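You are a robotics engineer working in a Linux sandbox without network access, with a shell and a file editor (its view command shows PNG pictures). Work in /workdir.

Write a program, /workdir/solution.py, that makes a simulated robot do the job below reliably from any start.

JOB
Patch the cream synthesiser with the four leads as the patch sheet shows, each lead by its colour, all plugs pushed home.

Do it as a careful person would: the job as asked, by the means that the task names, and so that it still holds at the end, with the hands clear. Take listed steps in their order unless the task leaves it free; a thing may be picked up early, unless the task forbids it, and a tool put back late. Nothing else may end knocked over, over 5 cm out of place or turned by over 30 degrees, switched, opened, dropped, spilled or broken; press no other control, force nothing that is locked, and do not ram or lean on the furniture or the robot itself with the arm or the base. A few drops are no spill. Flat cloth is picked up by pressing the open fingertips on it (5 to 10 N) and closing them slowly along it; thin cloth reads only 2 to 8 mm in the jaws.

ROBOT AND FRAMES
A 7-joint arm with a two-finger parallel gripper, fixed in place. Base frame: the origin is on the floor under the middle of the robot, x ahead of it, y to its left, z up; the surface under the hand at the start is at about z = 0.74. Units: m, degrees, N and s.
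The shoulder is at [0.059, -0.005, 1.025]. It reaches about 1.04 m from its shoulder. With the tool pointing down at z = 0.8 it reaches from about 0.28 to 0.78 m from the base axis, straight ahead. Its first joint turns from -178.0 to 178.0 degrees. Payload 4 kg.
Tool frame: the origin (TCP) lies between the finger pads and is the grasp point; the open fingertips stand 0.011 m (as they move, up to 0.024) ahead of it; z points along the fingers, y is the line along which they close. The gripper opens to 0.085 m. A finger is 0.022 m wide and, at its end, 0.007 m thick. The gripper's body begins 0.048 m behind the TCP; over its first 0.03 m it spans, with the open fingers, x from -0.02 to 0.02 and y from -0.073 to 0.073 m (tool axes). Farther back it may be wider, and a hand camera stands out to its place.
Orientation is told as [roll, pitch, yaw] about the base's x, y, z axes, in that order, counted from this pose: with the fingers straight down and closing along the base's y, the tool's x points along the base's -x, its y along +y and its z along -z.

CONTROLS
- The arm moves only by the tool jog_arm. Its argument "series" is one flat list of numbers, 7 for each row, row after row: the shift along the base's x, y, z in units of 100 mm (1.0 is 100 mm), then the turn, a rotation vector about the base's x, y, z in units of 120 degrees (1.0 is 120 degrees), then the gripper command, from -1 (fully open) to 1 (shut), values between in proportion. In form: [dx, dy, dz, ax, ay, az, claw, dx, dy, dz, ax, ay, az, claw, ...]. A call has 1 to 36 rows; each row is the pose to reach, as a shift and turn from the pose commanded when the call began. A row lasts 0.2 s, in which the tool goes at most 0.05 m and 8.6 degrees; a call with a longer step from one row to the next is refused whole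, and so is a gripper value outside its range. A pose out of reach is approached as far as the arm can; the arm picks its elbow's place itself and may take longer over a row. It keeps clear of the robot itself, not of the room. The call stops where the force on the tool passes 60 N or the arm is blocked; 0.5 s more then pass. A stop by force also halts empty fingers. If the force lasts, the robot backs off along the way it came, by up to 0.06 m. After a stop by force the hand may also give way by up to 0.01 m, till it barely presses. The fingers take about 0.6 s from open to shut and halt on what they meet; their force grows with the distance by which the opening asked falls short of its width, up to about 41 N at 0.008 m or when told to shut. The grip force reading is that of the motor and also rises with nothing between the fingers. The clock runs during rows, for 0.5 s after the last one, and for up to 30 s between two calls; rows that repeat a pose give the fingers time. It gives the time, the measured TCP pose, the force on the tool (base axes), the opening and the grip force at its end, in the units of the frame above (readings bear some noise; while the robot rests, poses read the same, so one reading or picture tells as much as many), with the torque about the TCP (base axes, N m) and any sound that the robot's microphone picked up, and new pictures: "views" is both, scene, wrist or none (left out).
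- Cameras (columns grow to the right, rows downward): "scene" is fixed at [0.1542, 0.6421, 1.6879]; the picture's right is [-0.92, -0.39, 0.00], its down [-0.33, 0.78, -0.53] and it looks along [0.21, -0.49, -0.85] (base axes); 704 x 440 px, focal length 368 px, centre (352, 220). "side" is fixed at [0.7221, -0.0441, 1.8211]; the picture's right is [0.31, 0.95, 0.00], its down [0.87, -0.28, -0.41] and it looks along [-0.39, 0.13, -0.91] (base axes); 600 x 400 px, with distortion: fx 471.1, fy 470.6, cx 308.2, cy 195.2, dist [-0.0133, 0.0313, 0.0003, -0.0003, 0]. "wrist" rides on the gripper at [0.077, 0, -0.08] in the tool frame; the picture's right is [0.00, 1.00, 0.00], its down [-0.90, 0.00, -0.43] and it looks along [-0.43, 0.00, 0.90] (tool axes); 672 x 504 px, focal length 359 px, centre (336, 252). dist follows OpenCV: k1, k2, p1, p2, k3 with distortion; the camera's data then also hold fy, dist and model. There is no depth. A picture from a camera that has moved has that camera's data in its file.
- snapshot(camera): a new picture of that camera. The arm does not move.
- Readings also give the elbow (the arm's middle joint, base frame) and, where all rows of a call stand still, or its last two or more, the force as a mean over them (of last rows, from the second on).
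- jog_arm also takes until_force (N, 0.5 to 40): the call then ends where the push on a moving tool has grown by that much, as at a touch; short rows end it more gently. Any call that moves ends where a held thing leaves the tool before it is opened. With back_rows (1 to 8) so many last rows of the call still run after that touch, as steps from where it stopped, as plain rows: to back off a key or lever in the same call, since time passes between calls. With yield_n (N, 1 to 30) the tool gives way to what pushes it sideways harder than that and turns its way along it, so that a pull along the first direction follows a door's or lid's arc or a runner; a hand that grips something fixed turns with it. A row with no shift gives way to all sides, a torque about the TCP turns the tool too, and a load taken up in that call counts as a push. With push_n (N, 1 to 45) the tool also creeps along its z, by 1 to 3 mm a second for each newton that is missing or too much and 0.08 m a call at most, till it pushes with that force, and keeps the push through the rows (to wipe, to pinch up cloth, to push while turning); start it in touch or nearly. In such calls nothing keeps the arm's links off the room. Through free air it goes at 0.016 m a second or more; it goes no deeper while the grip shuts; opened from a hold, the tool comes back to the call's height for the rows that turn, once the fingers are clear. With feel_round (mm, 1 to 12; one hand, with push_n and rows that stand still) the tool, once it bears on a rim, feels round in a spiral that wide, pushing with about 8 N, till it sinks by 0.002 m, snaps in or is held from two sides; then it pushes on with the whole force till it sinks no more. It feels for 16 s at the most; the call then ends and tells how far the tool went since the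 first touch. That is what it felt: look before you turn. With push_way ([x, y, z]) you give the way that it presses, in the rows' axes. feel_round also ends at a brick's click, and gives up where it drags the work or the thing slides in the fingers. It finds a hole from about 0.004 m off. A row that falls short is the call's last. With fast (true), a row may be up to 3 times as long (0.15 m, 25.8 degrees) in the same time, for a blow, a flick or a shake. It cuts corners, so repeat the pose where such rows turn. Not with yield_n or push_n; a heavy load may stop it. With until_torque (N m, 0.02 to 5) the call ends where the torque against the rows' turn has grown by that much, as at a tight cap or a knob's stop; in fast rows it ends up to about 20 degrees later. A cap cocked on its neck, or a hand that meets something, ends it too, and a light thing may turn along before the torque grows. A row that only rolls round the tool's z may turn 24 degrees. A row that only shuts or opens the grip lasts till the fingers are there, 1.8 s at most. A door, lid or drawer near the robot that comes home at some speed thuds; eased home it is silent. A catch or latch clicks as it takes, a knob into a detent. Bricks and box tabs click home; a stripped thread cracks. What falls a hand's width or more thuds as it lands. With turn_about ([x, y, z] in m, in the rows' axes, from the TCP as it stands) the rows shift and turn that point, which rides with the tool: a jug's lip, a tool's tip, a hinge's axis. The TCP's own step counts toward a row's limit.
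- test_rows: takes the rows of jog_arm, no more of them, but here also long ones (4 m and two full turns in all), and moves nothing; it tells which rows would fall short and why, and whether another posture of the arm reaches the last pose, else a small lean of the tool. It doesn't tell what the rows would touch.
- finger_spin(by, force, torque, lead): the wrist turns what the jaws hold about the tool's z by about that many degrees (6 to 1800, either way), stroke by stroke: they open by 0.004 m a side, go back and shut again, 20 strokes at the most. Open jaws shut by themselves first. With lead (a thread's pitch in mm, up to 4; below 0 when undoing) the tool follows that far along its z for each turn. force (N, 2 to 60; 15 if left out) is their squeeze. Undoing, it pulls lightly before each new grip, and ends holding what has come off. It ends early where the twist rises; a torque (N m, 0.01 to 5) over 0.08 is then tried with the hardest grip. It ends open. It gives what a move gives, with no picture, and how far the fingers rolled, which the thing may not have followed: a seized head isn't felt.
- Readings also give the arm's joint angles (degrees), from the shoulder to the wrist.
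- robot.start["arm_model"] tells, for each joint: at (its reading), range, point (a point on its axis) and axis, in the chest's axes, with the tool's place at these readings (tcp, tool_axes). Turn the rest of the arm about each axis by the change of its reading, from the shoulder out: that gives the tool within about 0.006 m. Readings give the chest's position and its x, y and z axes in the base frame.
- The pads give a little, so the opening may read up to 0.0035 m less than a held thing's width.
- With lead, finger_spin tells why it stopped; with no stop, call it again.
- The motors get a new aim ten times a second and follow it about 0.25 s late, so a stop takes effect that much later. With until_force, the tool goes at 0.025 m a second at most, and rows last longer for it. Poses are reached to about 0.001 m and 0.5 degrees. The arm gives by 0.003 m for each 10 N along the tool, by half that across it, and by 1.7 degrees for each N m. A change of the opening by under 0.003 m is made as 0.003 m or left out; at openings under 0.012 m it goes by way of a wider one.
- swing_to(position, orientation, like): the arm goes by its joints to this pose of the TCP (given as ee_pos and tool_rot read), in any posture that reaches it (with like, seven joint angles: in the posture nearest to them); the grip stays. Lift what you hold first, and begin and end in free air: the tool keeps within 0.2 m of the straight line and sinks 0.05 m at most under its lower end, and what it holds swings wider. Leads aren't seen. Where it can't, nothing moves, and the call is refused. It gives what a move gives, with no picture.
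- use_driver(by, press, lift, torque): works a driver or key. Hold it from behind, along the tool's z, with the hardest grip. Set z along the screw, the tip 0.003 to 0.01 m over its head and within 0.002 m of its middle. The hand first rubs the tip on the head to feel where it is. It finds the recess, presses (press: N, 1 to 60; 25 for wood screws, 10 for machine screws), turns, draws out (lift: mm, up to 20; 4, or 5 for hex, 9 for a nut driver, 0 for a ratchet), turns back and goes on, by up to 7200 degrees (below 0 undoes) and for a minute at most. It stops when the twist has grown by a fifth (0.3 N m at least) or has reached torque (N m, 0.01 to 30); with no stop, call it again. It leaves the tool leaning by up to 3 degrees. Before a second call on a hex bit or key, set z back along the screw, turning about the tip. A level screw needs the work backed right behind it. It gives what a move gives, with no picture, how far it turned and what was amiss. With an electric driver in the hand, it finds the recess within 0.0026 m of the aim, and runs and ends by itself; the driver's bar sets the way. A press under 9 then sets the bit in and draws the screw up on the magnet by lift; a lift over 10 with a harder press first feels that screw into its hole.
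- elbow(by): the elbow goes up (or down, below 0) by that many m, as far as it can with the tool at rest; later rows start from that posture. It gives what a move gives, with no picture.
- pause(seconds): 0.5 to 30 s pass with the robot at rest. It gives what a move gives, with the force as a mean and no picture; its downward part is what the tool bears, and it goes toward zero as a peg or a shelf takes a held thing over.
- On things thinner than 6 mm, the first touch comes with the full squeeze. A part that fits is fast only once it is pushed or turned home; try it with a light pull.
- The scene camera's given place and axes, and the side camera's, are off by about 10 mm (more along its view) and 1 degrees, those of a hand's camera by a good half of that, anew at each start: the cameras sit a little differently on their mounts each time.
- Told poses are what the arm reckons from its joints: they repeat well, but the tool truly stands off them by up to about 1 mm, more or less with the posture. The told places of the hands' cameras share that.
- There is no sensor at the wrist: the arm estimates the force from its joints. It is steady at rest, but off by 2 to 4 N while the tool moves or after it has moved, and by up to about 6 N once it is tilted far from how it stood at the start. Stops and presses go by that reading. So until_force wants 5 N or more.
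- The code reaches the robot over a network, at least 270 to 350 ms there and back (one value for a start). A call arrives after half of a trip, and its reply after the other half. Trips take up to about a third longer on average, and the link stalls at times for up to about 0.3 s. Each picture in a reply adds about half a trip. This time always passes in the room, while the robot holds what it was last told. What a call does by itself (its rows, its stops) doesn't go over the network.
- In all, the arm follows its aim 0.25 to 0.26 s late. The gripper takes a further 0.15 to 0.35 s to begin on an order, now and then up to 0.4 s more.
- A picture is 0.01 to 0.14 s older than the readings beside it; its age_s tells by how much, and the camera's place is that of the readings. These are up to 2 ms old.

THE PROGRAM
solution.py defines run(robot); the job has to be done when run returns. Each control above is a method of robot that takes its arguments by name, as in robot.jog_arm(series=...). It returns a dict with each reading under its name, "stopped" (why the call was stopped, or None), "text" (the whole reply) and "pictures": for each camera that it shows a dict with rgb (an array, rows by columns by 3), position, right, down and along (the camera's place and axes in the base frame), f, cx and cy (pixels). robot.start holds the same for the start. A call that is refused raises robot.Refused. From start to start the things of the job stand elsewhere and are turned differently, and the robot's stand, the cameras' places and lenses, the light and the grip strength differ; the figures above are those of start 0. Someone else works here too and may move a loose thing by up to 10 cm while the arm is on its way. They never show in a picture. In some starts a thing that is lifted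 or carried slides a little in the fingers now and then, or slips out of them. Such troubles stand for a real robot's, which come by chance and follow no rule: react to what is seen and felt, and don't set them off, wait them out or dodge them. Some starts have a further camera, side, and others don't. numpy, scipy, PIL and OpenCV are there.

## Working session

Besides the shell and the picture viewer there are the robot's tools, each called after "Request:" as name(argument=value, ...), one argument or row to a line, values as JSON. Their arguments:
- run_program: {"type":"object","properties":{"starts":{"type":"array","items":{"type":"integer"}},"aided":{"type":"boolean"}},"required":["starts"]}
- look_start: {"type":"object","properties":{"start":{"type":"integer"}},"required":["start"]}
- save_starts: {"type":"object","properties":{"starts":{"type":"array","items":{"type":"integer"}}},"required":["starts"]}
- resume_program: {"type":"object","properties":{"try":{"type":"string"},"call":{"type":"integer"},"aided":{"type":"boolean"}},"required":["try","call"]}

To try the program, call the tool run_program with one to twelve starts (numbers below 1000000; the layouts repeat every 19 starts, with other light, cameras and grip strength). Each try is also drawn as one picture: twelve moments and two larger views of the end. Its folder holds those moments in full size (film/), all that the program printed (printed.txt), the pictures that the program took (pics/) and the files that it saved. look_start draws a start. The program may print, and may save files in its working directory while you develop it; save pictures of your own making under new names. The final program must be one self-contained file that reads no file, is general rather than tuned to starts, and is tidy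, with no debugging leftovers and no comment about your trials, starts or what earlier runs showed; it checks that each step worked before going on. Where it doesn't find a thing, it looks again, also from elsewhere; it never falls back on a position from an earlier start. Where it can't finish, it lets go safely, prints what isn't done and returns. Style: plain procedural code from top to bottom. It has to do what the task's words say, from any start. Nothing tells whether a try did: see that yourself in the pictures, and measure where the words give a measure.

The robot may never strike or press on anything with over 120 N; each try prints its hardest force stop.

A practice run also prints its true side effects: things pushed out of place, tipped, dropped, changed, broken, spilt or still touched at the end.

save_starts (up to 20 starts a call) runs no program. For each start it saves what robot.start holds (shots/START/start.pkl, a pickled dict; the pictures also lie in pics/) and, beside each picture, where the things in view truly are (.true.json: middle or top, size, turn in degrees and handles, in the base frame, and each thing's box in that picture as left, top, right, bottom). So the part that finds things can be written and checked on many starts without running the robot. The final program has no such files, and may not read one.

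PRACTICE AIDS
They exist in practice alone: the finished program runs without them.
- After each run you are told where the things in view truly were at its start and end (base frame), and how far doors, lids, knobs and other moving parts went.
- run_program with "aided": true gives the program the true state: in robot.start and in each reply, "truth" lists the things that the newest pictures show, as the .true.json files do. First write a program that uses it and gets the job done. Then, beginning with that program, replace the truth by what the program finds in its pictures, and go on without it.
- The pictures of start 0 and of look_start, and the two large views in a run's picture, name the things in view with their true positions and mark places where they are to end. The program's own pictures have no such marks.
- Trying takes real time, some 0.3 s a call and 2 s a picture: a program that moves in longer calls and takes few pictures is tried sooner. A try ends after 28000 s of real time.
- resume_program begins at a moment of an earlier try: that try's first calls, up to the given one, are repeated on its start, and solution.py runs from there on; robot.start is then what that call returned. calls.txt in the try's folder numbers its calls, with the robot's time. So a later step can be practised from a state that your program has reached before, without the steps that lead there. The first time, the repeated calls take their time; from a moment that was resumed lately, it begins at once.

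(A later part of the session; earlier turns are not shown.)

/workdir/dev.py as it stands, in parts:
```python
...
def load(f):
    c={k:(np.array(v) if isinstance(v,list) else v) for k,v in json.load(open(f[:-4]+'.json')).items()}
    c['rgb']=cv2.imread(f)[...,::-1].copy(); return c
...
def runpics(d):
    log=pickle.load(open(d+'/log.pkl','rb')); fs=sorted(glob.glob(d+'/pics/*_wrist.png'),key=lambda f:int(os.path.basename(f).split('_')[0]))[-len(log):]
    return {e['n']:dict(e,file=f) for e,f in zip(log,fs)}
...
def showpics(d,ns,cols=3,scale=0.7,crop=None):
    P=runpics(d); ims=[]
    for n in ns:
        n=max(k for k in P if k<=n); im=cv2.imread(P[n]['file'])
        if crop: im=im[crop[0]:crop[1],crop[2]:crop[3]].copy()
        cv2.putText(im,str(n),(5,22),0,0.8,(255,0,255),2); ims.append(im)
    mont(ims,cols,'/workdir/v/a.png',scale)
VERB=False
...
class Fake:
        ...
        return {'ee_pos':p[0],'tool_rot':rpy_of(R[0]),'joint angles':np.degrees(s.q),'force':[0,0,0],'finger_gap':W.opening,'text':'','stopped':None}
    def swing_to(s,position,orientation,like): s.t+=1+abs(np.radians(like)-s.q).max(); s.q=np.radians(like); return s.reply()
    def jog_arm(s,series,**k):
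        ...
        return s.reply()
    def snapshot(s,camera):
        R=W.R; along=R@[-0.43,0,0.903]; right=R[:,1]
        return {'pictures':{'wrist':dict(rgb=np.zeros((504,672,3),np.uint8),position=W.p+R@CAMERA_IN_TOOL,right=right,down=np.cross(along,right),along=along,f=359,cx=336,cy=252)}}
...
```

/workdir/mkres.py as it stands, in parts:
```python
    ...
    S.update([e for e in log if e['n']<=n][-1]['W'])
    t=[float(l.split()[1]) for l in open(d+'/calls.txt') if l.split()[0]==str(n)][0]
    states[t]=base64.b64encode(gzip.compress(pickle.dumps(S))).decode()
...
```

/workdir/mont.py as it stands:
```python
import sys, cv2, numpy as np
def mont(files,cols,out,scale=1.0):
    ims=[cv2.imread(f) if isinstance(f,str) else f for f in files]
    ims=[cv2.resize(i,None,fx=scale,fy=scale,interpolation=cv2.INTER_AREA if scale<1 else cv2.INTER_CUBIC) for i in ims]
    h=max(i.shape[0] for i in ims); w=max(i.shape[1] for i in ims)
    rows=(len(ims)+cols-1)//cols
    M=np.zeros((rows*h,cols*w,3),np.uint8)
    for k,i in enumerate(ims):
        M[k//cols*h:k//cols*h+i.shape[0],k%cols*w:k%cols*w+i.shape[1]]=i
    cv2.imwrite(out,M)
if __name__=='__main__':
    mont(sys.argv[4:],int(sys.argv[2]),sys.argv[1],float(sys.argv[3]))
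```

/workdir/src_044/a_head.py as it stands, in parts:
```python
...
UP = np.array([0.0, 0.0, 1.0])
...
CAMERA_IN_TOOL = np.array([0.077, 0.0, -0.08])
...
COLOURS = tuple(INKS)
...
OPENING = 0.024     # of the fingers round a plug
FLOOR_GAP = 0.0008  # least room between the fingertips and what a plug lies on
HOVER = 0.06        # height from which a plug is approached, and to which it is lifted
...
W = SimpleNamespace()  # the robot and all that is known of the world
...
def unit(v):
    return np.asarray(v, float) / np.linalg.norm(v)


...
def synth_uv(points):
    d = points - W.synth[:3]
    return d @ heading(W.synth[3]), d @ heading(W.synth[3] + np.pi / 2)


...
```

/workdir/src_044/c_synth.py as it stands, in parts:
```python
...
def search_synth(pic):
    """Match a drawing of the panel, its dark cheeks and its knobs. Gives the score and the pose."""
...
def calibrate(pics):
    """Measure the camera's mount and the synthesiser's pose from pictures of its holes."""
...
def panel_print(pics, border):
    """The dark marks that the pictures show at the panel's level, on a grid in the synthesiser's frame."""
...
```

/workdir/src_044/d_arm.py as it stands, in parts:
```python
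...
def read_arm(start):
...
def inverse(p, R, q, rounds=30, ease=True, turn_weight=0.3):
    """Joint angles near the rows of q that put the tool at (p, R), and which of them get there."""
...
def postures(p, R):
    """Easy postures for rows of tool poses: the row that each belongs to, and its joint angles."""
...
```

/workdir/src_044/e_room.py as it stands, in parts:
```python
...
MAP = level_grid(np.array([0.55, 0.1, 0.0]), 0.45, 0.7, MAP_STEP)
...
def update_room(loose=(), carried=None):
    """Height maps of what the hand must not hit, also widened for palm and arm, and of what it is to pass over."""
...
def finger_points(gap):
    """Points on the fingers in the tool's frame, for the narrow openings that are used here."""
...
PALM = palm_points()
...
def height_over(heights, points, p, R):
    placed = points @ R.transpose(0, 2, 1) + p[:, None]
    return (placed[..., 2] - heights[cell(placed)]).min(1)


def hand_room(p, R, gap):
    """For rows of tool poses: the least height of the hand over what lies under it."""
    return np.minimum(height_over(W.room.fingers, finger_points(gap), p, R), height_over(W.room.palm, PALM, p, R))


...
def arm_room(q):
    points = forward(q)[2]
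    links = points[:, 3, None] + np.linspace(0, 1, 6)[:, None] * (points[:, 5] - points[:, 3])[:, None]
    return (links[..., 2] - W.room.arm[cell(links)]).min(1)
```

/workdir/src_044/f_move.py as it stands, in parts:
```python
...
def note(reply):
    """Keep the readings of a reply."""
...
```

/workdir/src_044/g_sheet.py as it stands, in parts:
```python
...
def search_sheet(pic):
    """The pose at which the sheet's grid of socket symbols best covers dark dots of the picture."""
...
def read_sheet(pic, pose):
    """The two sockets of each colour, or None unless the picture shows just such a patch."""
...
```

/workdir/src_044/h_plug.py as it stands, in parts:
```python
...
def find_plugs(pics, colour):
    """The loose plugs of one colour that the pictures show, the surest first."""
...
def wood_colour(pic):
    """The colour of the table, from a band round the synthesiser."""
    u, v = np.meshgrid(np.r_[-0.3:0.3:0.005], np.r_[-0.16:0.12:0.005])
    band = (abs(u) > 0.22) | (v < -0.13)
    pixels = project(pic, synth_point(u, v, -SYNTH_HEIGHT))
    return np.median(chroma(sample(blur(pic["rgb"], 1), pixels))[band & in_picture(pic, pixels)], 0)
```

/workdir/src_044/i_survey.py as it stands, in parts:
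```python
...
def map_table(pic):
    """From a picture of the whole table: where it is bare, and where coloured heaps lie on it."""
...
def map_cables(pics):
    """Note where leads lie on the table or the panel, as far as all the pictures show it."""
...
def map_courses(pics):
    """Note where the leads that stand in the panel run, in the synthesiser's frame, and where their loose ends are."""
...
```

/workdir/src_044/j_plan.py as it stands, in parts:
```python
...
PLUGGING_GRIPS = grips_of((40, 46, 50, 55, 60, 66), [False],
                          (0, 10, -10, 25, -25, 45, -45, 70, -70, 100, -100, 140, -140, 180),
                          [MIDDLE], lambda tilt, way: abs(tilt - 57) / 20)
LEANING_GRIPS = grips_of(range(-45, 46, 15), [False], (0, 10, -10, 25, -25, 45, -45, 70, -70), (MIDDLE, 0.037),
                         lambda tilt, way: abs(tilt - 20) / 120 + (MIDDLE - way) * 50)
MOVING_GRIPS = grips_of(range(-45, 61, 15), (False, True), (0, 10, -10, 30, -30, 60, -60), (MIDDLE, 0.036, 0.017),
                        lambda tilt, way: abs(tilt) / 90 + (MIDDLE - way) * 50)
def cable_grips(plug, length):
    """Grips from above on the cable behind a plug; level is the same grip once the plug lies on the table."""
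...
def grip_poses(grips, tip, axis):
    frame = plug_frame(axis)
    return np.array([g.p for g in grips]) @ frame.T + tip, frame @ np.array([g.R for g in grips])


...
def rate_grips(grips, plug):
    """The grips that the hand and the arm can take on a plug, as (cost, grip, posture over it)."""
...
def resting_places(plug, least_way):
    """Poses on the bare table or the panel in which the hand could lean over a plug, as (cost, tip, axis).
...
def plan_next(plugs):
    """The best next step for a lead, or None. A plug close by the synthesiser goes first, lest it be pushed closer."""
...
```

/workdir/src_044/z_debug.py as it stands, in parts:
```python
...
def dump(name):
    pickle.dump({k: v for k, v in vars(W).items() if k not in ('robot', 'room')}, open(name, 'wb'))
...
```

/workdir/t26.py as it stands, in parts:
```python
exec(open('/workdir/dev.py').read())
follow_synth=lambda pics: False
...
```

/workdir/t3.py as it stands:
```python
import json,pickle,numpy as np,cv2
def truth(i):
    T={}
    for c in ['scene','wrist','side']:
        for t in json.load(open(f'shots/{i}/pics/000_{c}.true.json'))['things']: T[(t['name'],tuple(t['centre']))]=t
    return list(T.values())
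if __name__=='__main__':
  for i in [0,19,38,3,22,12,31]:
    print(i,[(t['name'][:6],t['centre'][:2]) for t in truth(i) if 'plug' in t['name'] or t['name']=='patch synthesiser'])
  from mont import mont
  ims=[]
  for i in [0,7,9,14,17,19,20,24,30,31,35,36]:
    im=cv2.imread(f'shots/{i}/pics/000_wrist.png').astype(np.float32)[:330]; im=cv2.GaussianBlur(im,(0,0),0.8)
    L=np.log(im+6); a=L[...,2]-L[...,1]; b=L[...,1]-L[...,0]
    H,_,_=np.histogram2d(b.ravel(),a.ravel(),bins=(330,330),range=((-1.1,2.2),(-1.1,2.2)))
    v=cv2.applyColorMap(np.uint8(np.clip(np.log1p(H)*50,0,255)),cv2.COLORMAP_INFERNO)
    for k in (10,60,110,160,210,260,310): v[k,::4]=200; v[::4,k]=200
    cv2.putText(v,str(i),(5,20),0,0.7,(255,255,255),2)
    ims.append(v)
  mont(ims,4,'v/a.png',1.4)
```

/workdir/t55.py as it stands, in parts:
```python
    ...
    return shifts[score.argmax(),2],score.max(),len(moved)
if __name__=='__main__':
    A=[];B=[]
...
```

```bash
cd /workdir && cat src/e_room.py src/h_plug.py
```

```text
# ---------------------------------------------------------------- room for the hand

MAP_STEP = 0.002
MAP = level_grid(np.array([0.55, 0.1, 0.0]), 0.45, 0.7, MAP_STEP)


def cell(points):
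    index = np.rint((points[..., :2] - MAP[0, 0, :2]) / MAP_STEP).astype(int)
    return np.clip(index[..., 0], 0, MAP.shape[0] - 1), np.clip(index[..., 1], 0, MAP.shape[1] - 1)


def widen(image, radius):
    n = 2 * int(round(radius / MAP_STEP)) + 1
    return cv2.dilate(image, cv2.getStructuringElement(cv2.MORPH_ELLIPSE, (n, n)))


def raise_bar(heights, a, b, radius, top):
    layer = np.zeros(heights.shape, np.float32)
    ends = [tuple(int(k) for k in cell(np.asarray(end))[::-1]) for end in (a, b)]
    cv2.line(layer, *ends, float(top), int(round(2 * radius / MAP_STEP)))
    np.maximum(heights, layer, out=heights)


def update_room(loose=(), carried=None):
    """Height maps of what the hand must not hit, also widened for palm and arm, and of what it is to pass over."""
    heights = (W.table + W.clutter).astype(np.float32)
    wires, ceiling = np.zeros_like(heights), np.zeros_like(heights)
    if W.sheet is not None:
        right, back = ((MAP - W.sheet[:3]) @ heading(W.sheet[3] + k) for k in (0, np.pi / 2))
        under = (abs(right) < 0.22) & (back > -0.105) & (back < 0.115)
        heights[under] = W.table + np.clip((back[under] + 0.085) / np.tan(SHEET_LEAN), 0.025, 0.275)
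    if W.synth is not None:
        u, v = synth_uv(MAP)
        heights[off_synth(MAP) < 0.001] = W.synth[2]
        heights[(abs(abs(u) - 0.18) < 0.007) & (abs(v) < SYNTH_HALF[1] + 0.003)] = W.synth[2] + 0.003
        for knob in KNOBS:
            raise_bar(heights, synth_point(*knob), synth_point(*knob), 0.014, W.synth[2] + 0.026)
        for socket, colour in W.seated.items():
            raise_bar(heights, socket_point(socket), socket_point(socket), 0.009, W.synth[2] + 0.048)
            if colour != carried and colour in W.courses:
                points = synth_point(*W.courses[colour])
                np.maximum.at(wires, cell(points), points[:, 2] + 0.004)
            elif colour != carried:
                raise_bar(wires, socket_point(socket), socket_point(socket), 0.15, W.synth[2] + 0.2)
        ceiling[off_synth(MAP) < 0.1] = W.synth[2] + 0.08
    fixed = heights.copy()
    for plug in loose:
        for first, last, radius in ((0.003, PIN, PIN_RADIUS), (PIN + 0.006, BARREL_END, BARREL_RADIUS)):
            a, b = plug.tip - first * plug.axis, plug.tip - last * plug.axis
            raise_bar(heights, a, b, radius, max(a[2], b[2]) + radius)
    wires = widen(wires, 0.016)
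    W.room = SimpleNamespace(fixed=fixed, fingers=heights, palm=widen(heights, 0.008) + 0.005, wires=wires,
                             arm=ndimage.maximum_filter(heights, 55) + 0.055, ceiling=np.maximum(wires, ceiling))


def box_points(x, y, z, step):
    axes = [np.linspace(a, b, int(np.ceil((b - a) / step)) + 1) for a, b in (x, y, z)]
    points = np.stack(np.meshgrid(*axes, indexing="ij"), -1)
    shell = np.ones(points.shape[:3], bool)
    shell[1:-1, 1:-1, 1:-1] = False
    return points[shell]


def finger_points(gap):
    """Points on the fingers in the tool's frame, for the narrow openings that are used here."""
    points = []
    for z in np.r_[0.024:-0.03:-0.005]:
        thick = np.interp(-z, [-0.024, 0.0, 0.027], [0.007, 0.011, 0.019])
        points += [(x, side * (gap / 2 + y), z) for x in np.linspace(-0.011, 0.011, 5) for side in (-1, 1)
                   for y in (0, thick / 2, thick)]
    return np.array(points)


def palm_points():
    """Points on the finger links, the gripper's body, the camera and the wrist in the tool's frame."""
    rings = [(r * np.cos(a), r * np.sin(a), z) for z, r in [(-0.085, 0.038)] + [(z, 0.047) for z in np.r_[-0.1:-0.32:-0.02]]
             for a in np.r_[0:2 * np.pi:0.3]]
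    return np.concatenate([
        rings,
        box_points((-0.016, 0.016), (-0.034, 0.034), (-0.043, -0.031), 0.012),
        box_points((-0.02, 0.02), (-0.05, 0.05), (-0.06, -0.045), 0.014),
        box_points((-0.02, 0.02), (-0.066, 0.066), (-0.09, -0.064), 0.014),
        box_points((-0.052, -0.027), (-0.03, 0.03), (-0.124, -0.088), 0.014),
        box_points((0.03, 0.092), (-0.016, 0.016), (-0.11, -0.083), 0.014),
        box_points((0.09, 0.101), (-0.016, 0.016), (-0.12, -0.1), 0.014),
        box_points((0.04, 0.083), (-0.046, 0.046), (-0.172, -0.141), 0.015)])


PALM = palm_points()
HAND = np.r_[PALM, finger_points(OPENING)[::4]]


def height_over(heights, points, p, R):
    placed = points @ R.transpose(0, 2, 1) + p[:, None]
    return (placed[..., 2] - heights[cell(placed)]).min(1)


def hand_room(p, R, gap):
    """For rows of tool poses: the least height of the hand over what lies under it."""
    return np.minimum(height_over(W.room.fingers, finger_points(gap), p, R), height_over(W.room.palm, PALM, p, R))


def sinking(heights, p, R, points=HAND):
    """For rows of tool poses: how far the hand is below the heights."""
    return np.maximum(0, -height_over(heights, points, p, R))


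def arm_room(q):
    points = forward(q)[2]
    links = points[:, 3, None] + np.linspace(0, 1, 6)[:, None] * (points[:, 5] - points[:, 3])[:, None]
    return (links[..., 2] - W.room.arm[cell(links)]).min(1)


# ---------------------------------------------------------------- finding plugs

def ramp(value, low, high):
    return np.clip((value - low) / (high - low), 0, 1)


def colour_map(pic, colour):
    """How surely each pixel shows a lead of this colour, judged against the colour of the table."""
    if colour not in pic:
        rgb = blur(pic["rgb"].astype(np.float32), 0.6)
        a, b = np.moveaxis(chroma(rgb) - W.wood, -1, 0)
        if colour == "red":
            sure = ramp(a - 0.5 * b, 0.3, 0.65)
        elif colour == "yellow":
            sure = ramp(b - 0.7 * abs(a + 0.05), 0.12, 0.45)
        elif colour == "green":
            sure = ramp(-a - 0.5 * np.maximum(b - 0.3, 0), 0.15, 0.42) * ramp(b - 0.6 * a, 0.0, 0.2)
        else:
            sure = ramp(-a - b, 0.55, 0.95) * ramp(-a, 0.12, 0.28)
        sure = (sure * ramp(rgb.max(2), 12, 30)).astype(np.float32)
        pic[colour] = cv2.morphologyEx(sure, cv2.MORPH_CLOSE, cv2.getStructuringElement(cv2.MORPH_ELLIPSE, (5, 5)))
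    return pic[colour]


def cable_map(pic, colour):
    """How surely each pixel shows a thin cable of this colour, judged against what lies round it."""
    rgb, ground = blur(pic["rgb"].astype(np.float32), 0.7), cv2.medianBlur(pic["rgb"], 25)
    tint, ink = chroma(rgb) - chroma(ground), unit(INKS[colour])
    sure = ramp(tint @ ink - 0.7 * abs(tint @ [ink[1], -ink[0]]), 0.04, 0.2) * ramp(rgb.max(2), 15, 40)
    if colour == "blue":
        sure *= (rgb[..., 0] < 0.9 * ground[..., 0]) | (ground[..., 0] < 70)
    return np.where(unhidden(pic) > 0, blur(sure, 1.0), UNSEEN).astype(np.float32)


def unhidden(pic):
    """1 where the fingers don't hide the picture."""
    if "unhidden" not in pic:
        mask = np.ones(pic["rgb"].shape[:2], np.float32)
        points = np.r_[finger_points(pic["gap"]), box_points((-0.016, 0.016), (-0.04, 0.04), (-0.043, -0.031), 0.01)]
        for side in (-1, 1):
            half = points[side * points[:, 1] >= pic["gap"] / 2 - 1e-6]
            pixels = project(pic, half @ pic["tool"].T + pic["tcp"]).astype(np.int32)
            cv2.fillConvexPoly(mask, cv2.convexHull(pixels), 0.0)
        pic["unhidden"] = cv2.erode(mask, np.ones((5, 5)))
    return pic["unhidden"]


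def shades(pic, sigma):
    if sigma not in pic:
        pic[sigma] = blur(np.log(pic["rgb"].astype(np.float32) + 30), sigma)
    return pic[sigma]


def colour_outline():
    """Points on a plug's coloured outline: way from the tip, to the side, round the rim; normal; weight."""
    rows = []
    for side in (-1, 1):
        rows += [(way, side * BARREL_RADIUS, 0, 0, side, 1) for way in np.linspace(PIN + 0.002, BARREL_END - 0.002, 8)]
        rows += [(PIN, side * BARREL_RADIUS * np.cos(a), BARREL_RADIUS * np.sin(a), 1, 0, 1.3) for a in (0.6, 0.8, 0.95)]
        rows += [(BARREL_END, side * 0.0062, -0.003, -1, 0, 0.7)]
        rows += [(way, side * r, 0, 0, side, 0.7) for way, r in ((0.065, 0.0043), (0.069, 0.0034), (0.073, 0.0026))]
    return np.array(rows).T


def edge_strokes():
    """Short strokes on a plug's edges: way from the tip, radius, angle from the camera; then their changes."""
    rows = []
    for first, last, count in (((0.004, 0.003), (0.025, 0.003), 8), ((0.031, 0.00685), (0.059, 0.00625), 10),
                               ((0.064, 0.0043), (0.0725, 0.0032), 5)):
        slope = (last[1] - first[1]) / (last[0] - first[0])
        rows += [(way, radius, angle, 0.001, 0.001 * slope, 0)
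                 for way, radius in np.linspace(first, last, count) for angle in (-1.52, 1.52)]
    for way, radius, angles in ((0.0002, 0.0018, (0.15, 0.5, 0.8)), (0.001, 0.00245, (0.8, 1.0, 1.2)),
                                (PIN, 0.00695, (0.12, 0.36, 0.6, 0.85, 1.1)), (0.0615, 0.0062, (0.15, 0.45, 0.75, 1.0)),
                                (BARREL_END, 0.0045, (0.25, 0.75)), (PLUG_LENGTH, 0.003, (0.3, 0.8, 1.15))):
        rows += [(way, radius, side * angle, 0, 0, 0.1) for angle in angles for side in (-1, 1)]
    return np.array(rows).T


OUTLINE, STROKES = colour_outline(), edge_strokes()


def units(rows):
    return rows / (np.linalg.norm(rows, axis=-1, keepdims=True) + 1e-9)


def colour_score(pics, colour, tips, axes, reach):
    """For rows of plug poses: how well the colour ends within reach of the outline, in the mean over the pictures."""
    way, aside, around, forth, out, weight = OUTLINE[..., None]
    core = np.c_[[0.005, 0.013, 0.036, 0.046, 0.056, 0.066, 0.071]]
    total, seen = 0.0, 0.0
    for pic in pics:
        colours, clear = colour_map(pic, colour), unhidden(pic)
        sight = units(tips - MIDDLE * axes - camera_pose(pic)[0])
        side = units(np.cross(axes, sight))
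        ahead, rim = np.cross(sight, side), np.cross(side, axes)
        rim *= np.sign((rim * ahead).sum(1, keepdims=True))
        points = tips[:, None] - way * axes[:, None] + aside * side[:, None] + around * rim[:, None]
        normals = reach * (forth * ahead[:, None] + out * side[:, None])
        inner, outer = project(pic, points - normals), project(pic, points + normals)
        shown = sample(clear, inner) * weight.T
        middle = project(pic, tips[:, None] - core * axes[:, None])
        wrong = (abs(sample(colours, middle) - (core.T > PIN)) * sample(clear, middle)).sum(1)
        total += ((sample(colours, inner) - sample(colours, outer)) * shown).sum(1) - 1.5 * wrong
        seen += np.maximum(shown.sum(1), 0.6 * weight.sum())
    return total / seen


def edge_score(pics, tips, axes, sigma, hidden=0.0):
    """For rows of plug poses: how well the pictures, blurred by sigma, show edges along the strokes not hidden."""
    strokes, total, seen = STROKES[:, STROKES[0] >= hidden, None], 0.0, 0.0
    for pic in pics:
        side = units(np.cross(axes, camera_pose(pic)[0] - tips))[:, None]
        toward = np.cross(side, axes[:, None])
        at, on = (project(pic, tips[:, None] - way * axes[:, None] + r * (np.cos(a) * toward + np.sin(a) * side))
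                  for way, r, a in (strokes[:3], strokes[:3] + strokes[3:]))
        across = 1.15 * sigma * units((on - at)[..., ::-1] * [1, -1])
        step = np.linalg.norm(sample(shades(pic, sigma), at + across) - sample(shades(pic, sigma), at - across), axis=-1)
        shown = sample(unhidden(pic), at)
        total += (step / (step + 0.25) * shown).sum(1)
        seen += np.maximum(shown.sum(1), 0.6 * shown.shape[1])
    return total / seen


def plug_score(pics, colour, tips, axes, sigma=0.7):
    return edge_score(pics, tips, axes, sigma) + 0.3 * colour_score(pics, colour, tips, axes, 0.0017 * sigma)


def plug_at(colour, middle, axis, quality=0.0):
    return SimpleNamespace(colour=colour, middle=middle, axis=axis, tip=middle + MIDDLE * axis, quality=quality)


def plug_frame(axis, side=None):
    """Axes x along the plug, y level or else toward the given side, and z across both."""
    side = np.cross(UP, axis) + [1e-9, 0, 0] if side is None else side
    side = unit(side - axis * (side @ axis))
    return np.c_[axis, side, np.cross(axis, side)]


def varied(plug, frame, rows):
    """Tips and axes for rows of three shifts and two leans of a plug, along the axes of the frame."""
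    axes = units(plug.axis + rows[:, 3:] @ frame[:, 1:].T)
    return plug.middle + rows[:, :3] @ frame.T + MIDDLE * axes, axes


def climb(score, plug, spread, rounds, side=None):
    """Improve a plug's pose by rounds of sampling that close in on the best score(tips, axes)."""
    rng, frame = np.random.default_rng(0), plug_frame(plug.axis, side)
    x, scatter = np.zeros(5), np.eye(5)
    for _ in range(rounds):
        rows = x + rng.normal(size=(160, 5)) @ np.linalg.cholesky(scatter + 1e-6 * np.eye(5)).T
        best = rows[np.argsort(-score(*varied(plug, frame, rows * spread)))[:16]]
        x, scatter = best.mean(0), 0.4 * scatter + 0.6 * (best - x).T @ (best - x) / len(best)
    tips, axes = varied(plug, frame, x[None] * spread)
    return plug_at(plug.colour, tips[0] - MIDDLE * axes[0], axes[0], score(tips, axes)[0])


def refine_plug(pics, plug):
    """Fit a loose plug finely; one that comes out a little inside what it lies on is raised."""
    plug = climb(lambda *poses: plug_score(pics, plug.colour, *poses), plug, [0.002, 0.002, 0.003, 0.05, 0.2], 16)
    ends = [(plug.tip - way * plug.axis, r)
            for way, r in ((0, PIN_RADIUS), (PIN, BARREL_RADIUS), (BARREL_END, BARREL_RADIUS))]
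    sunk = max(support(end) + r * np.hypot(*plug.axis[:2]) - end[2] for end, r in ends)
    return plug_at(plug.colour, plug.middle + sunk * (0 < sunk < 0.004) * UP, plug.axis, plug.quality)


def cover(pic, mask, a, b, radius):
    """Zero a rod between two points in a picture-sized mask."""
    ends = project(pic, np.array([a, b])).round().astype(int).clip(-5000, 5000)
    depth = max(((a + b) / 2 - camera_pose(pic)[0]) @ pic["along"], 0.05)
    cv2.line(mask, ends[0].tolist(), ends[1].tolist(), 0.0, int(2 * radius * pic["f"] / depth) + 2)


def thick_spots(pic, colour):
    """Pixels where the colour is as wide as a plug's barrel, the clearest first; seated plugs are left out."""
    colours = colour_map(pic, colour) * unhidden(pic)
    for socket in W.seated:
        cover(pic, colours, socket_point(socket), socket_point(socket) + 0.04 * UP, 0.009)
    width = 0.014 * pic["f"] / (camera_pose(pic)[0][2] - W.table)
    thick = blur(colours, 0.35 * width) - blur(colours, 1.5 * width)
    spots = []
    while len(spots) < 6 and thick.max() > 0.17:
        spots.append(cv2.minMaxLoc(thick)[3])
        cv2.circle(thick, spots[-1], int(1.5 * width), 0.0, -1)
    return spots


def plug_on_ray(pics, colour, pic, pixel):
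    """The plug that fits the pictures best among those whose barrel one of them shows at this pixel, or None."""
    heights, yaws, pitches = (k.reshape(-1, 1) for k in np.meshgrid(
        W.table + BARREL_RADIUS + np.r_[0:0.1:0.0097], np.radians(np.r_[0:360:20]), np.radians([20, 0, -20, -45, -70])))
    middles = on_level(pic, [pixel], heights)
    axes = np.c_[np.cos(pitches) * np.cos(yaws), np.cos(pitches) * np.sin(yaws), np.sin(pitches)]
    k = np.argmax(colour_score(pics, colour, middles + MIDDLE * axes, axes, 0.0035) - 0.05 * abs(pitches[:, 0]))
    rough = [climb(lambda *poses: colour_score(pics, colour, *poses, 0.002), plug_at(colour, middles[k], axis),
                   [0.004, 0.003, 0.005, 0.2, 0.25], 7) for axis in (axes[k], -axes[k])]
    enough = max(0.3, max(plug.quality for plug in rough) - 0.2)
    return max((refine_plug(pics, plug) for plug in rough if plug.quality > enough),
               key=lambda plug: plug.quality, default=None)


def find_plugs(pics, colour):
    """The loose plugs of one colour that the pictures show, the surest first."""
    plugs = []
    for pic in pics:
        for pixel in thick_spots(pic, colour):
            unexplained = np.ones(pic["rgb"].shape[:2], np.float32)
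            for plug in plugs:
                cover(pic, unexplained, plug.tip - 0.034 * plug.axis, plug.tip - 0.068 * plug.axis, 0.007)
            plug = plug_on_ray(pics, colour, pic, pixel) if unexplained[pixel[::-1]] else None
            known = [other.middle for other in plugs] + [socket_point(s) + h * UP for s in W.seated for h in (0.016, 0.03)]
            if (plug is not None and plug.quality > 0.63 and plug.middle[2] > support(plug.middle)
                    and plug.tip[2] > (W.synth[2] if off_synth(plug.tip) < -0.004 else W.table) - 0.004
                    and all(np.linalg.norm(plug.middle - place) > 0.011 for place in known)):
                plug.pics = pics
                plugs.append(plug)
    return sorted(plugs, key=lambda plug: -plug.quality)[:2]


def measure_hold(pic, hold):
    """How the held plug sits in the tool's frame, or None if it isn't seen.

    It may have slid far, but it takes clear edges to depart from the given hold.
    """
    pics, R = [dict(pic, unhidden=np.ones(pic["rgb"].shape[:2], np.float32))], pic["tool"]
    before = plug_at(hold.colour, pic["tcp"] + R @ hold.middle, R @ hold.axis)
    doubt, enough = (0.003, 0.48) if hold.quality else (0.005, 0.53)

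    def score(tips, axes):
        change = ((tips - before.tip) ** 2).sum(1) + ((0.03 * (axes - before.axis)) ** 2).sum(1)
        return plug_score(pics, hold.colour, tips, axes) - 0.055 * change / (change + doubt**2)

    rows = np.stack(np.meshgrid(np.r_[-0.02:0.021:0.00125], 0, np.r_[-0.009:0.01:0.003], 0, np.r_[-0.48:0.5:0.08]), -1)
    tips, axes = varied(before, plug_frame(before.axis, R[:, 1]), rows.reshape(-1, 5))
    rough = np.argsort(-plug_score(pics, hold.colour, tips, axes, 1.6))[[0, 3, 12]]
    starts = [before] + [plug_at(hold.colour, tips[k] - MIDDLE * axes[k], axes[k]) for k in rough]
    plug = max((climb(score, start, [0.0015, 0.0006, 0.002, 0.006, 0.06], 16, R[:, 1]) for start in starts),
               key=lambda plug: plug.quality)
    trace('hold', plug.quality, R.T @ (plug.tip - pic["tcp"]), np.degrees(np.arcsin(plug.axis @ R[:, 2])))
    hold = plug_at(hold.colour, R.T @ (plug.middle - pic["tcp"]), R.T @ plug.axis, plug.quality)
    barrel = hold.tip - np.c_[np.r_[PIN + 0.003:BARREL_END:0.002]] * hold.axis
    between_pads = ((abs(barrel[:, 0]) < 0.0135) & (barrel[:, 2] < 0.027)).any()
    return hold if hold.quality > enough and between_pads else None


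def find_slid(pic, plug):
    """A plug that lies between the loosened fingers, where it may have slid far along them; or None."""
    rows = np.stack(np.meshgrid(np.r_[-0.06:0.03:0.0015], np.r_[-0.009:0.01:0.003], 0, np.r_[-0.56:0.57:0.07], 0), -1)
    tips, axes = varied(plug, plug_frame(plug.axis), rows.reshape(-1, 5))
    k = np.argmax(plug_score([pic], plug.colour, tips, axes, 1.6))
    plug = climb(lambda *poses: plug_score([pic], plug.colour, *poses),
                 plug_at(plug.colour, tips[k] - MIDDLE * axes[k], axes[k]), [0.0015, 0.001, 0.0003, 0.03, 0.01], 8)
    return plug if plug.quality > 0.4 else None


def standing_height(pics, socket):
    """How far the plug in a socket stands proud of home, and how well such a plug fits the pictures."""
    shifts = np.stack(np.meshgrid(*[np.r_[-0.001:0.0011:0.0005]] * 2, np.r_[-0.002:0.02:0.0005]), -1).reshape(-1, 3)
    tips, axes = socket_point(socket) + shifts + (NUT - PIN) * UP, np.tile(-UP, (len(shifts), 1))
    score = edge_score(pics, tips, axes, 0.7, PIN)
    return shifts[score.argmax(), 2], score.max()


def ring_height(pics, socket):
    """How far a plug that is nearly home stands proud, finely told by the bright ring at its barrel's end.

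    Gives None if the ring is hidden.
    """
    heights, angles, ridges = np.r_[-0.005:0.009:0.00025], np.radians(np.r_[-40:41:10])[:, None], []
    for pic in pics:
        shift = panel_shift(pic, socket)
        if shift is None:
            continue
        ring = socket_point(socket) + shift + (NUT + RING - PIN) * UP
        toward = unit((camera_pose(pic)[0] - ring) * [1, 1, 0])
        front = 0.0062 * (np.cos(angles) * toward + np.sin(angles) * np.cross(UP, toward))
        pixels = project(pic, ring + heights[:, None, None] * UP + front)
        if sample(unhidden(pic), pixels).min() > 0.5:
            grey = np.log(sample(pic["rgb"].astype(np.float32), pixels).mean(2) + 10)
            brighter = grey[9:-9] - np.maximum(grey[:-18], grey[18:])
            ridges.append(np.maximum(np.tanh(2 * brighter).mean(1), -0.2))
    if len(ridges) < 2 or np.mean(ridges, 0).max() < 0.2:
        return None
    return heights[9:-9][np.mean(ridges, 0).argmax()]


def trace_cable(pics, colour, start, direction, length):
    """The course of a cable that leaves start in this direction, and how surely each picture shows its points."""
    maps = [cable_map(pic, colour) for pic in pics]
    rng, courses, directions, costs = np.random.default_rng(0), start[None, None], direction[None], np.zeros(1)

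    def seen(points):
        return np.array([sample(image, project(pic, points[None]), UNSEEN)[0] for pic, image in zip(pics, maps)])

    for _ in range(int(length / CABLE_STEP)):
        parent = np.arange(20000) % len(courses)
        onward = units(directions[parent] + rng.normal(size=(len(parent), 3)) * rng.choice([0.1, 0.4], (len(parent), 1)))
        points = courses[parent, -1] + CABLE_STEP * onward
        doubt, height = -np.log(0.1 + seen(points)), points[:, 2] - support(points)
        cost = (costs[parent] + 0.5 * (doubt.max(0) + doubt.mean(0)) + 2.5 * (1 - (onward * directions[parent]).sum(1))
                + 3 * height + 300 * np.maximum(0, -height))
        order = np.argsort(cost)
        places = np.rint(np.c_[points / 0.003, onward / 0.6])[order] @ rng.random(6)
        best = order[np.sort(np.unique(places, return_index=True)[1])[:1200]]
        courses = np.concatenate([courses[parent[best]], points[best, None]], 1)
        doubled_back = np.linalg.norm(courses[:, :-5] - courses[:, -1:], axis=2).min(1, initial=1.0) < 0.02
        directions, costs = onward[best], cost[best] + 1.5 * doubled_back
    return courses[costs.argmin()], seen(courses[costs.argmin()])


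def follow_cable(pics, plug, length):
    """The course of the cable behind a plug, and which of its points can be trusted."""
    course, sure = trace_cable(pics, plug.colour, plug.tip - PLUG_LENGTH * plug.axis, -plug.axis, length)
    sure = np.sort(sure, 0)[-2:].min(0)
    return course, (sure > 0.4) & (np.cumsum(sure) > 0.4 * np.arange(1, len(sure) + 1))


def wood_colour(pic):
    """The colour of the table, from a band round the synthesiser."""
    u, v = np.meshgrid(np.r_[-0.3:0.3:0.005], np.r_[-0.16:0.12:0.005])
    band = (abs(u) > 0.22) | (v < -0.13)
    pixels = project(pic, synth_point(u, v, -SYNTH_HEIGHT))
    return np.median(chroma(sample(blur(pic["rgb"], 1), pixels))[band & in_picture(pic, pixels)], 0)
```

```bash
cd /workdir && cat > t65.py <<'E'
exec(open('/workdir/dev.py').read())
def tidy_pics(d):
    ns=[int(l.split()[0]) for l in open(d+'/calls.txt') if 'snapshot' in l]
    fs=sorted(glob.glob(d+'/pics/*_wrist.png'),key=lambda f:int(os.path.basename(f).split('_')[0]))[-len(ns):]
    return dict(zip(ns,fs))
def tpic(f,gap=OPENING):
    c=load(f); a,r=np.array(c['along']),np.array(c['right']); d=np.array(c['down'])
    Rc=np.c_[r,d,a]; al=unit([-0.43,0,0.903]); Ct=np.c_[[0,1,0],np.cross(al,[0,1,0]),al]
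    R=Rc@Ct.T
    return dict(c,tool=R,tcp=np.array(c['position'])-R@CAMERA_IN_TOOL,gap=gap)
if __name__=='__main__':
    P=tidy_pics('runs/'+sys.argv[1]); ims=[]
    for n in [int(k) for k in sys.argv[2].split(',')]:
        n=max(k for k in P if k<=n); im=cv2.imread(P[n]); cv2.putText(im,str(n),(5,22),0,0.8,(255,0,255),2); ims.append(im)
    mont(ims,int(sys.argv[3]),'/workdir/v/a.png',float(sys.argv[4]))
E
python3 t65.py 044_start142 42,66,76,78,82,84,116,122,124,200,604,606 4 0.6
```

```text
(no output)
```

View /workdir/v/a.png

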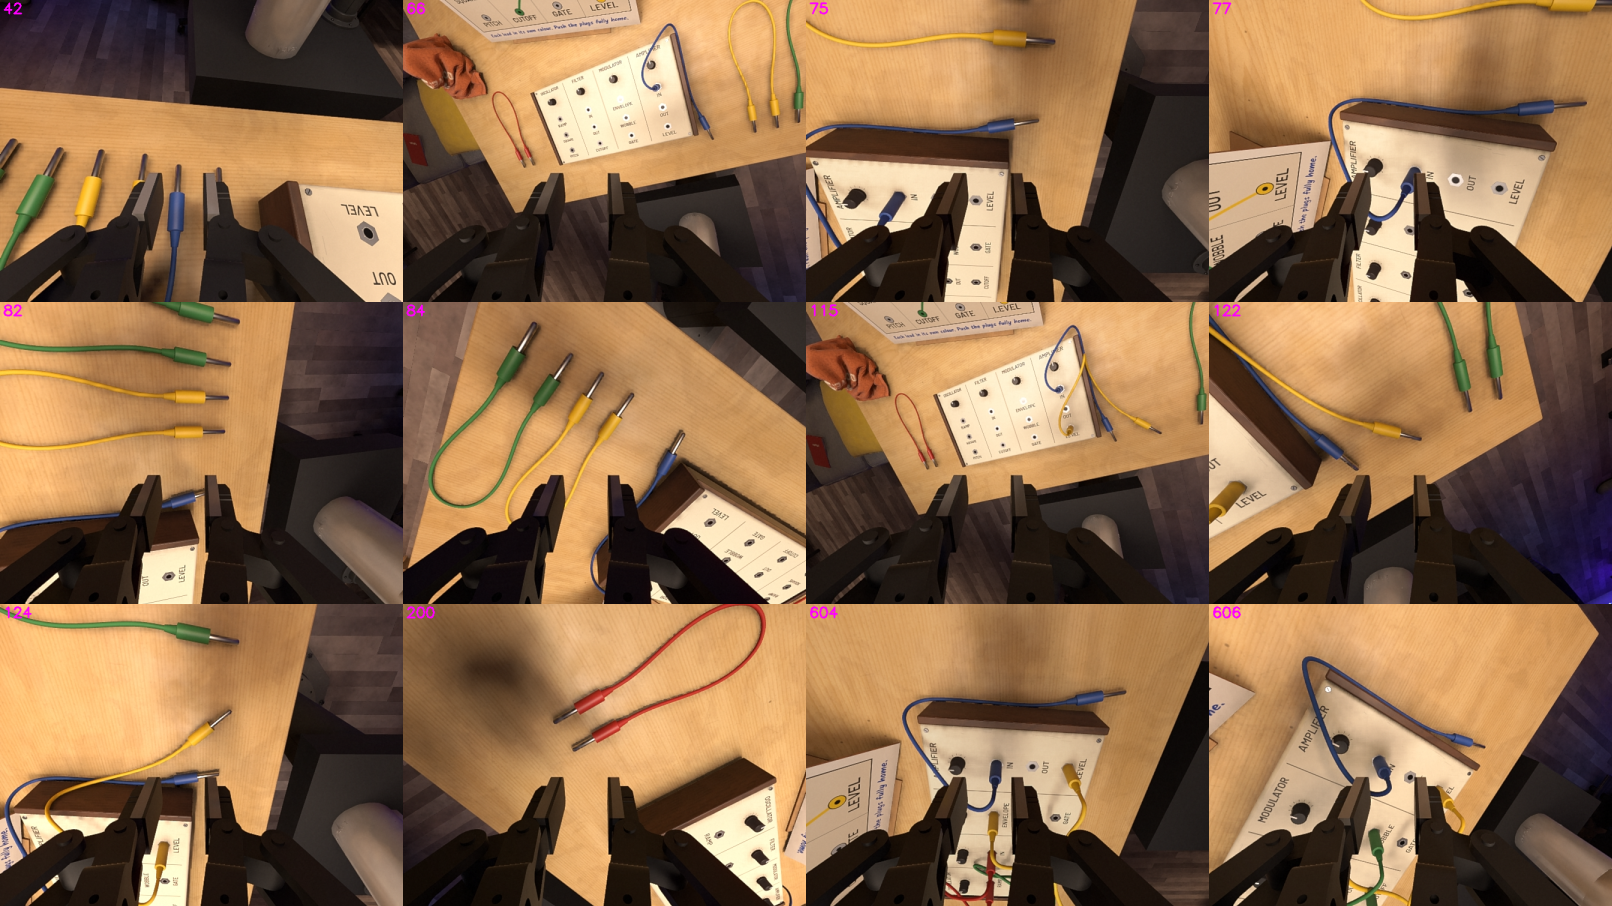

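```bash
cd /workdir && cat > t66.py <<'E'
__name__='x'
exec(open('/workdir/t65.py').read())
d='runs/044_start142'; P=tidy_pics(d)
import inspect as _i
def base():
    st=pickle.load(open('shots/9/start.pkl','rb')); read_arm(st); note(st)
    W.opening=OPENING; W.snapped=W.slid=W.tugged=False
    W.table,W.mount,W.synth,W.sheet,W.hold,W.lay=0.74,np.zeros(6),None,None,None,[]
    W.seated,W.unsnapped,W.courses,W.last_seen,W.loose,W.tried={},set(),{},{},[],[]
    W.trapped,W.views,W.pushed_again=[],[],set(); W.moves={c:0 for c in COLOURS}
    W.cables={c:np.zeros(MAP.shape[:2],np.uint8) for c in COLOURS}; W.clutter=np.where(MAP[...,0]>0.62,0.28,0.08)
    whole=tpic(P[3],0.085); W.synth=search_synth(whole)[1]; W.wood=wood_colour(whole)
    sp=tpic(P[5],0.085); W.sheet=search_sheet(sp); W.patch=read_sheet(sp,W.sheet)
    W.synth[2]=0.798
    pics=[tpic(P[n]) for n in (14,16,18,21,24,26)]; print(calibrate(pics),W.synth,W.mount); W.print=panel_print(pics,0)
    whole=tpic(P[28]); map_table(whole); map_cables([whole])
base()
W.seated={(3,0):'blue'}; W.views=[tpic(P[n]) for n in (66,68,70)]; map_courses(W.views)
pics=[tpic(P[n]) for n in (73,75)]; update_room()
plugs=find_plugs(pics,'blue'); print([(p.middle,p.axis,p.quality,synth_uv(p.middle)) for p in plugs]); W.loose=plugs; map_cables(pics)
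pickle.dump(({k:v for k,v in vars(W).items() if k not in('robot',)},plugs),open('s142.pkl','wb'))
plug=plugs[0]; update_room([],'blue')
for nm,g in (('plug',PLUGGING_GRIPS),('lean',LEANING_GRIPS),('move',MOVING_GRIPS),('c13',cable_grips(plug,0.13)),('c30',cable_grips(plug,0.3))):
    o=rate_grips(g,plug); p,R=grip_poses(g,plug.tip,plug.axis); room=np.array([hand_room(p[[k]],R[[k]],x.opening)[0] for k,x in enumerate(g)])
    print(nm,len(g),'room ok',(room>FLOOR_GAP).sum(),len(o),[(round(float(c),2),x.kind) for c,x,_ in o[:6]])
print(len(resting_places(plug,0)),len(resting_places(plug,0.07)))
print(say(plan_next(plugs)))
E
python3 t66.py
```

```text
Traceback (most recent call last):
  File "/workdir/t66.py", line 17, in <module>
    base()
    ~~~~^^
  File "/workdir/t66.py", line 6, in base
    st=pickle.load(open('shots/9/start.pkl','rb')); read_arm(st); note(st)
                                                                  ~~~~^^^^
  File "/workdir/src/f_move.py", line 10, in note
    W.snapped |= "snap" in reply["text"].partition("heard")[2]
    ^^^^^^^^^
AttributeError: 'types.SimpleNamespace' object has no attribute 'snapped'
```

```bash
cd /workdir && sed -i "s/    st=pickle.load(open('shots\/9/    W.snapped=False; st=pickle.load(open('shots\/9/" t66.py && python3 t66.py
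```

```text
True [ 0.4475  0.101   0.798  -1.6353] [ 0.0104  0.0038 -0.0027  0.0047  0.0055 -0.0039]
[(array([ 0.3413, -0.0941,  0.7472]), array([-0.9864, -0.1642, -0.0121]), np.float64(0.771164463006188), (np.float64(0.2015145038033083), np.float64(-0.09343682277331325)))]
plug 504 room ok 0 0 []
lean 756 room ok 2 0 []
move 2016 room ok 52 0 []
c13 28 room ok 0 0 []
c30 66 room ok 6 36 [(1.76, (np.int64(33), True)), (1.76, (np.int64(33), True)), (1.78, (np.int64(33), True)), (1.81, (np.int64(34), True)), (1.81, (np.int64(34), True)), (1.83, (np.int64(34), True))]
40 40
NONE
```

```bash
cd /workdir && cat > t67.py <<'E'
exec(open('/workdir/dev.py').read())
S,plugs=pickle.load(open('s142.pkl','rb')); vars(W).update(S); plug=plugs[0]; update_room([],'blue')
g=MOVING_GRIPS
p,R=grip_poses(g,plug.tip,plug.axis); room=np.array([hand_room(p[[k]],R[[k]],x.opening)[0] for k,x in enumerate(g)])
ok=np.flatnonzero(room>FLOOR_GAP)
print(sorted({g[k].kind for k in ok}))
row,q=postures(p[ok],R[ok]); print(len(row))
over,reached=inverse(p[ok][row]+HOVER*UP,R[ok][row],q,rounds=8,ease=False)
print(reached.sum(),arm_room(q).round(3),abs(over-q).max(1).round(2))
for k in range(len(g)):
    if g[k].kind[2] in(0,10,-10,30,-30) and g[k].kind[0] in (0,30,-30) and g[k].kind[3]==0.017 and not g[k].kind[1] and g[k].opening==0.02:
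        print(g[k].kind,height_over(W.room.fingers,finger_points(0.02),p[[k]],R[[k]]).round(4),height_over(W.room.palm,PALM,p[[k]],R[[k]]).round(4))
E
python3 t67.py; cat src/d_arm.py
```

```text
[(-45, False, -10, 0.017), (-45, False, -10, 0.036), (-45, False, 0, 0.017), (-45, False, 10, 0.017), (-45, True, -10, 0.017), (-45, True, -10, 0.036), (-45, True, 0, 0.017), (-45, True, 10, 0.017), (-30, False, -10, 0.017), (-30, False, -10, 0.036), (-30, False, 0, 0.017), (-30, False, 10, 0.017), (-30, True, -10, 0.017), (-30, True, -10, 0.036), (-30, True, 0, 0.017), (-30, True, 10, 0.017), (-15, False, -10, 0.017), (-15, False, 0, 0.017), (-15, False, 10, 0.017), (-15, True, -10, 0.017), (-15, True, 0, 0.017), (-15, True, 10, 0.017)]
0
0 [] []
(-30, False, 0, 0.017) [-0.0023] [0.0375]
(-30, False, 0, 0.017) [0.0012] [0.041]
(-30, False, 0, 0.017) [0.0042] [0.044]
(-30, False, 10, 0.017) [-0.0051] [0.031]
(-30, False, 10, 0.017) [-0.0016] [0.0345]
(-30, False, 10, 0.017) [0.0013] [0.0374]
(-30, False, -10, 0.017) [-0.0051] [0.031]
(-30, False, -10, 0.017) [-0.0016] [0.0345]
(-30, False, -10, 0.017) [0.0013] [0.0374]
(-30, False, 30, 0.017) [-0.0096] [0.0156]
(-30, False, 30, 0.017) [-0.0065] [0.0187]
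(-30, False, 30, 0.017) [-0.0039] [0.0213]
(-30, False, -30, 0.017) [-0.0096] [0.0156]
(-30, False, -30, 0.017) [-0.0065] [0.0187]
(-30, False, -30, 0.017) [-0.0039] [0.0213]
(0, False, 0, 0.017) [-0.0023] [-0.013]
(0, False, 0, 0.017) [0.0012] [-0.0095]
(0, False, 0, 0.017) [0.0042] [-0.0065]
(0, False, 10, 0.017) [-0.0051] [-0.0176]
(0, False, 10, 0.017) [-0.0017] [-0.0142]
(0, False, 10, 0.017) [0.0013] [-0.0112]
(0, False, -10, 0.017) [-0.0051] [-0.0097]
(0, False, -10, 0.017) [-0.0017] [-0.0063]
(0, False, -10, 0.017) [0.0013] [-0.0033]
(0, False, 30, 0.017) [-0.0096] [-0.0191]
(0, False, 30, 0.017) [-0.0066] [-0.0161]
(0, False, 30, 0.017) [-0.004] [-0.0135]
(0, False, -30, 0.017) [-0.0096] [0.018]
(0, False, -30, 0.017) [-0.0066] [0.0211]
(0, False, -30, 0.017) [-0.004] [0.0237]
(30, False, 0, 0.017) [-0.0456] [-0.0225]
(30, False, 0, 0.017) [-0.0421] [-0.019]
(30, False, 0, 0.017) [-0.0391] [-0.016]
(30, False, 10, 0.017) [-0.0493] [-0.027]
(30, False, 10, 0.017) [-0.0458] [-0.0236]
(30, False, 10, 0.017) [-0.0429] [-0.0206]
(30, False, -10, 0.017) [-0.0422] [-0.0211]
(30, False, -10, 0.017) [-0.0388] [-0.0177]
(30, False, -10, 0.017) [-0.0358] [-0.0147]
(30, False, 30, 0.017) [-0.0569] [-0.0414]
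(30, False, 30, 0.017) [-0.0513] [-0.0383]
(30, False, 30, 0.017) [-0.0487] [-0.0357]
(30, False, -30, 0.017) [-0.0093] [-0.0104]
(30, False, -30, 0.017) [-0.0063] [-0.0073]
(30, False, -30, 0.017) [-0.0037] [-0.0047]


# ---------------------------------------------------------------- the arm's kinematics

def read_arm(start):
    model, chest = start["arm_model"], np.array(start["chest axes"])
    axes = np.array(model["axis"]) @ chest
    axes /= np.linalg.norm(axes, axis=1, keepdims=True)
    W.arm = SimpleNamespace(
        at=np.radians(model["at"]), limits=np.radians(model["range"]), axes=axes,
        points=np.array(model["point"]) @ chest + start["chest position"],
        cross=np.array([np.cross(np.eye(3), a) for a in axes]),
        tcp=np.array(start["ee_pos"]), R=rotation_of(start["tool_rot"]))


def forward(q):
    """For rows of joint angles: the TCP, the tool's axes, and the places and axes of the joints."""
    arm, n = W.arm, len(q)
    R, shift = np.tile(np.eye(3), (n, 1, 1)), np.zeros((n, 3))
    points, axes = np.zeros((n, 7, 3)), np.zeros((n, 7, 3))
    for j in range(7):
        points[:, j], axes[:, j] = R @ arm.points[j] + shift, R @ arm.axes[j]
        angle, K = (q[:, j] - arm.at[j])[:, None, None], arm.cross[j]
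        R = R @ (np.eye(3) + np.sin(angle) * K + (1 - np.cos(angle)) * (K @ K))
        shift = points[:, j] - R @ arm.points[j]
    return R @ arm.tcp + shift, R @ arm.R, points, axes


def limit_depth(q):
    """How far each joint is within half a radian of its limits, with a sign."""
    return np.maximum(0, q - W.arm.limits[:, 1] + 0.5) - np.maximum(0, W.arm.limits[:, 0] + 0.5 - q)


def strain(q):
    """A cost for postures with a joint near its limit, a twisted upper arm, or a wrist that is straight or bent back."""
    return (6 * (limit_depth(q) ** 2).sum(-1) + 0.5 * q[..., 2] ** 2 + 2 * np.maximum(0, 0.3 - abs(q[..., 5]))
            + ramp(-q[..., 5], 0, 0.3) + ramp(abs(q[..., 4]), 1.7, 2.2))


def inverse(p, R, q, rounds=30, ease=True, turn_weight=0.3):
    """Joint angles near the rows of q that put the tool at (p, R), and which of them get there."""
    low, high = (W.arm.limits + np.radians([5, -5])).T
    for k in range(rounds):
        tcp, axes_now, points, axes = forward(q)
        twist = Rotation.from_matrix(R @ axes_now.transpose(0, 2, 1)).as_rotvec()
        error = np.c_[p - tcp, turn_weight * twist]
        J = np.concatenate([np.cross(axes, tcp[:, None] - points), turn_weight * axes], 2)
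        wish = np.zeros_like(q)
        if ease and k < rounds - 8:
            wish -= 0.9 * limit_depth(q)
            wish[:, 2] -= 0.15 * q[:, 2]
        rest = error - (wish[:, None] @ J)[:, 0]
        step = wish + (J @ np.linalg.solve(J.transpose(0, 2, 1) @ J + 1e-4 * np.eye(6), rest[..., None]))[..., 0]
        q = np.clip(q + step / np.maximum(1, abs(step).max(1, keepdims=True) / 0.5), low, high)
    return q, np.linalg.norm(error, axis=1) < 5e-4


def postures(p, R):
    """Easy postures for rows of tool poses: the row that each belongs to, and its joint angles."""
    wrists = np.radians([(0, 70, -100), (0, 70, 100), (-80, 60, -90), (-80, 60, 90), (80, 60, -90), (80, 60, 90),
                         (0, -50, -100), (0, -50, 100)])
    row = np.repeat(np.arange(len(p)), len(wrists))
    wrist_place = (p - 0.31 * R[:, :, 2] - W.arm.points[1])[row]
    q = np.zeros((len(row), 7))
    q[:, 0], q[:, 1], q[:, 3] = np.arctan2(wrist_place[:, 1], wrist_place[:, 0]), 0.5, 1.4
    q[:, 4:] = np.tile(wrists, (len(p), 1))
    near = np.linalg.norm(wrist_place, axis=1) < 0.74
    row, q = row[near], q[near]
    if not len(row):
        return row, q
    q, reached = inverse(p[row], R[row], q)
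    reached &= (abs(q[:, 2]) < 1.4) & (q[:, 1] > -0.7) & (q[:, 3] > 0.25)
    return row[reached], q[reached]


def effort(q, other):
    """A cost for going from one posture to another."""
    return 0.5 * abs(q - other).max(-1) + 0.1 * abs(q - other).sum(-1)
```

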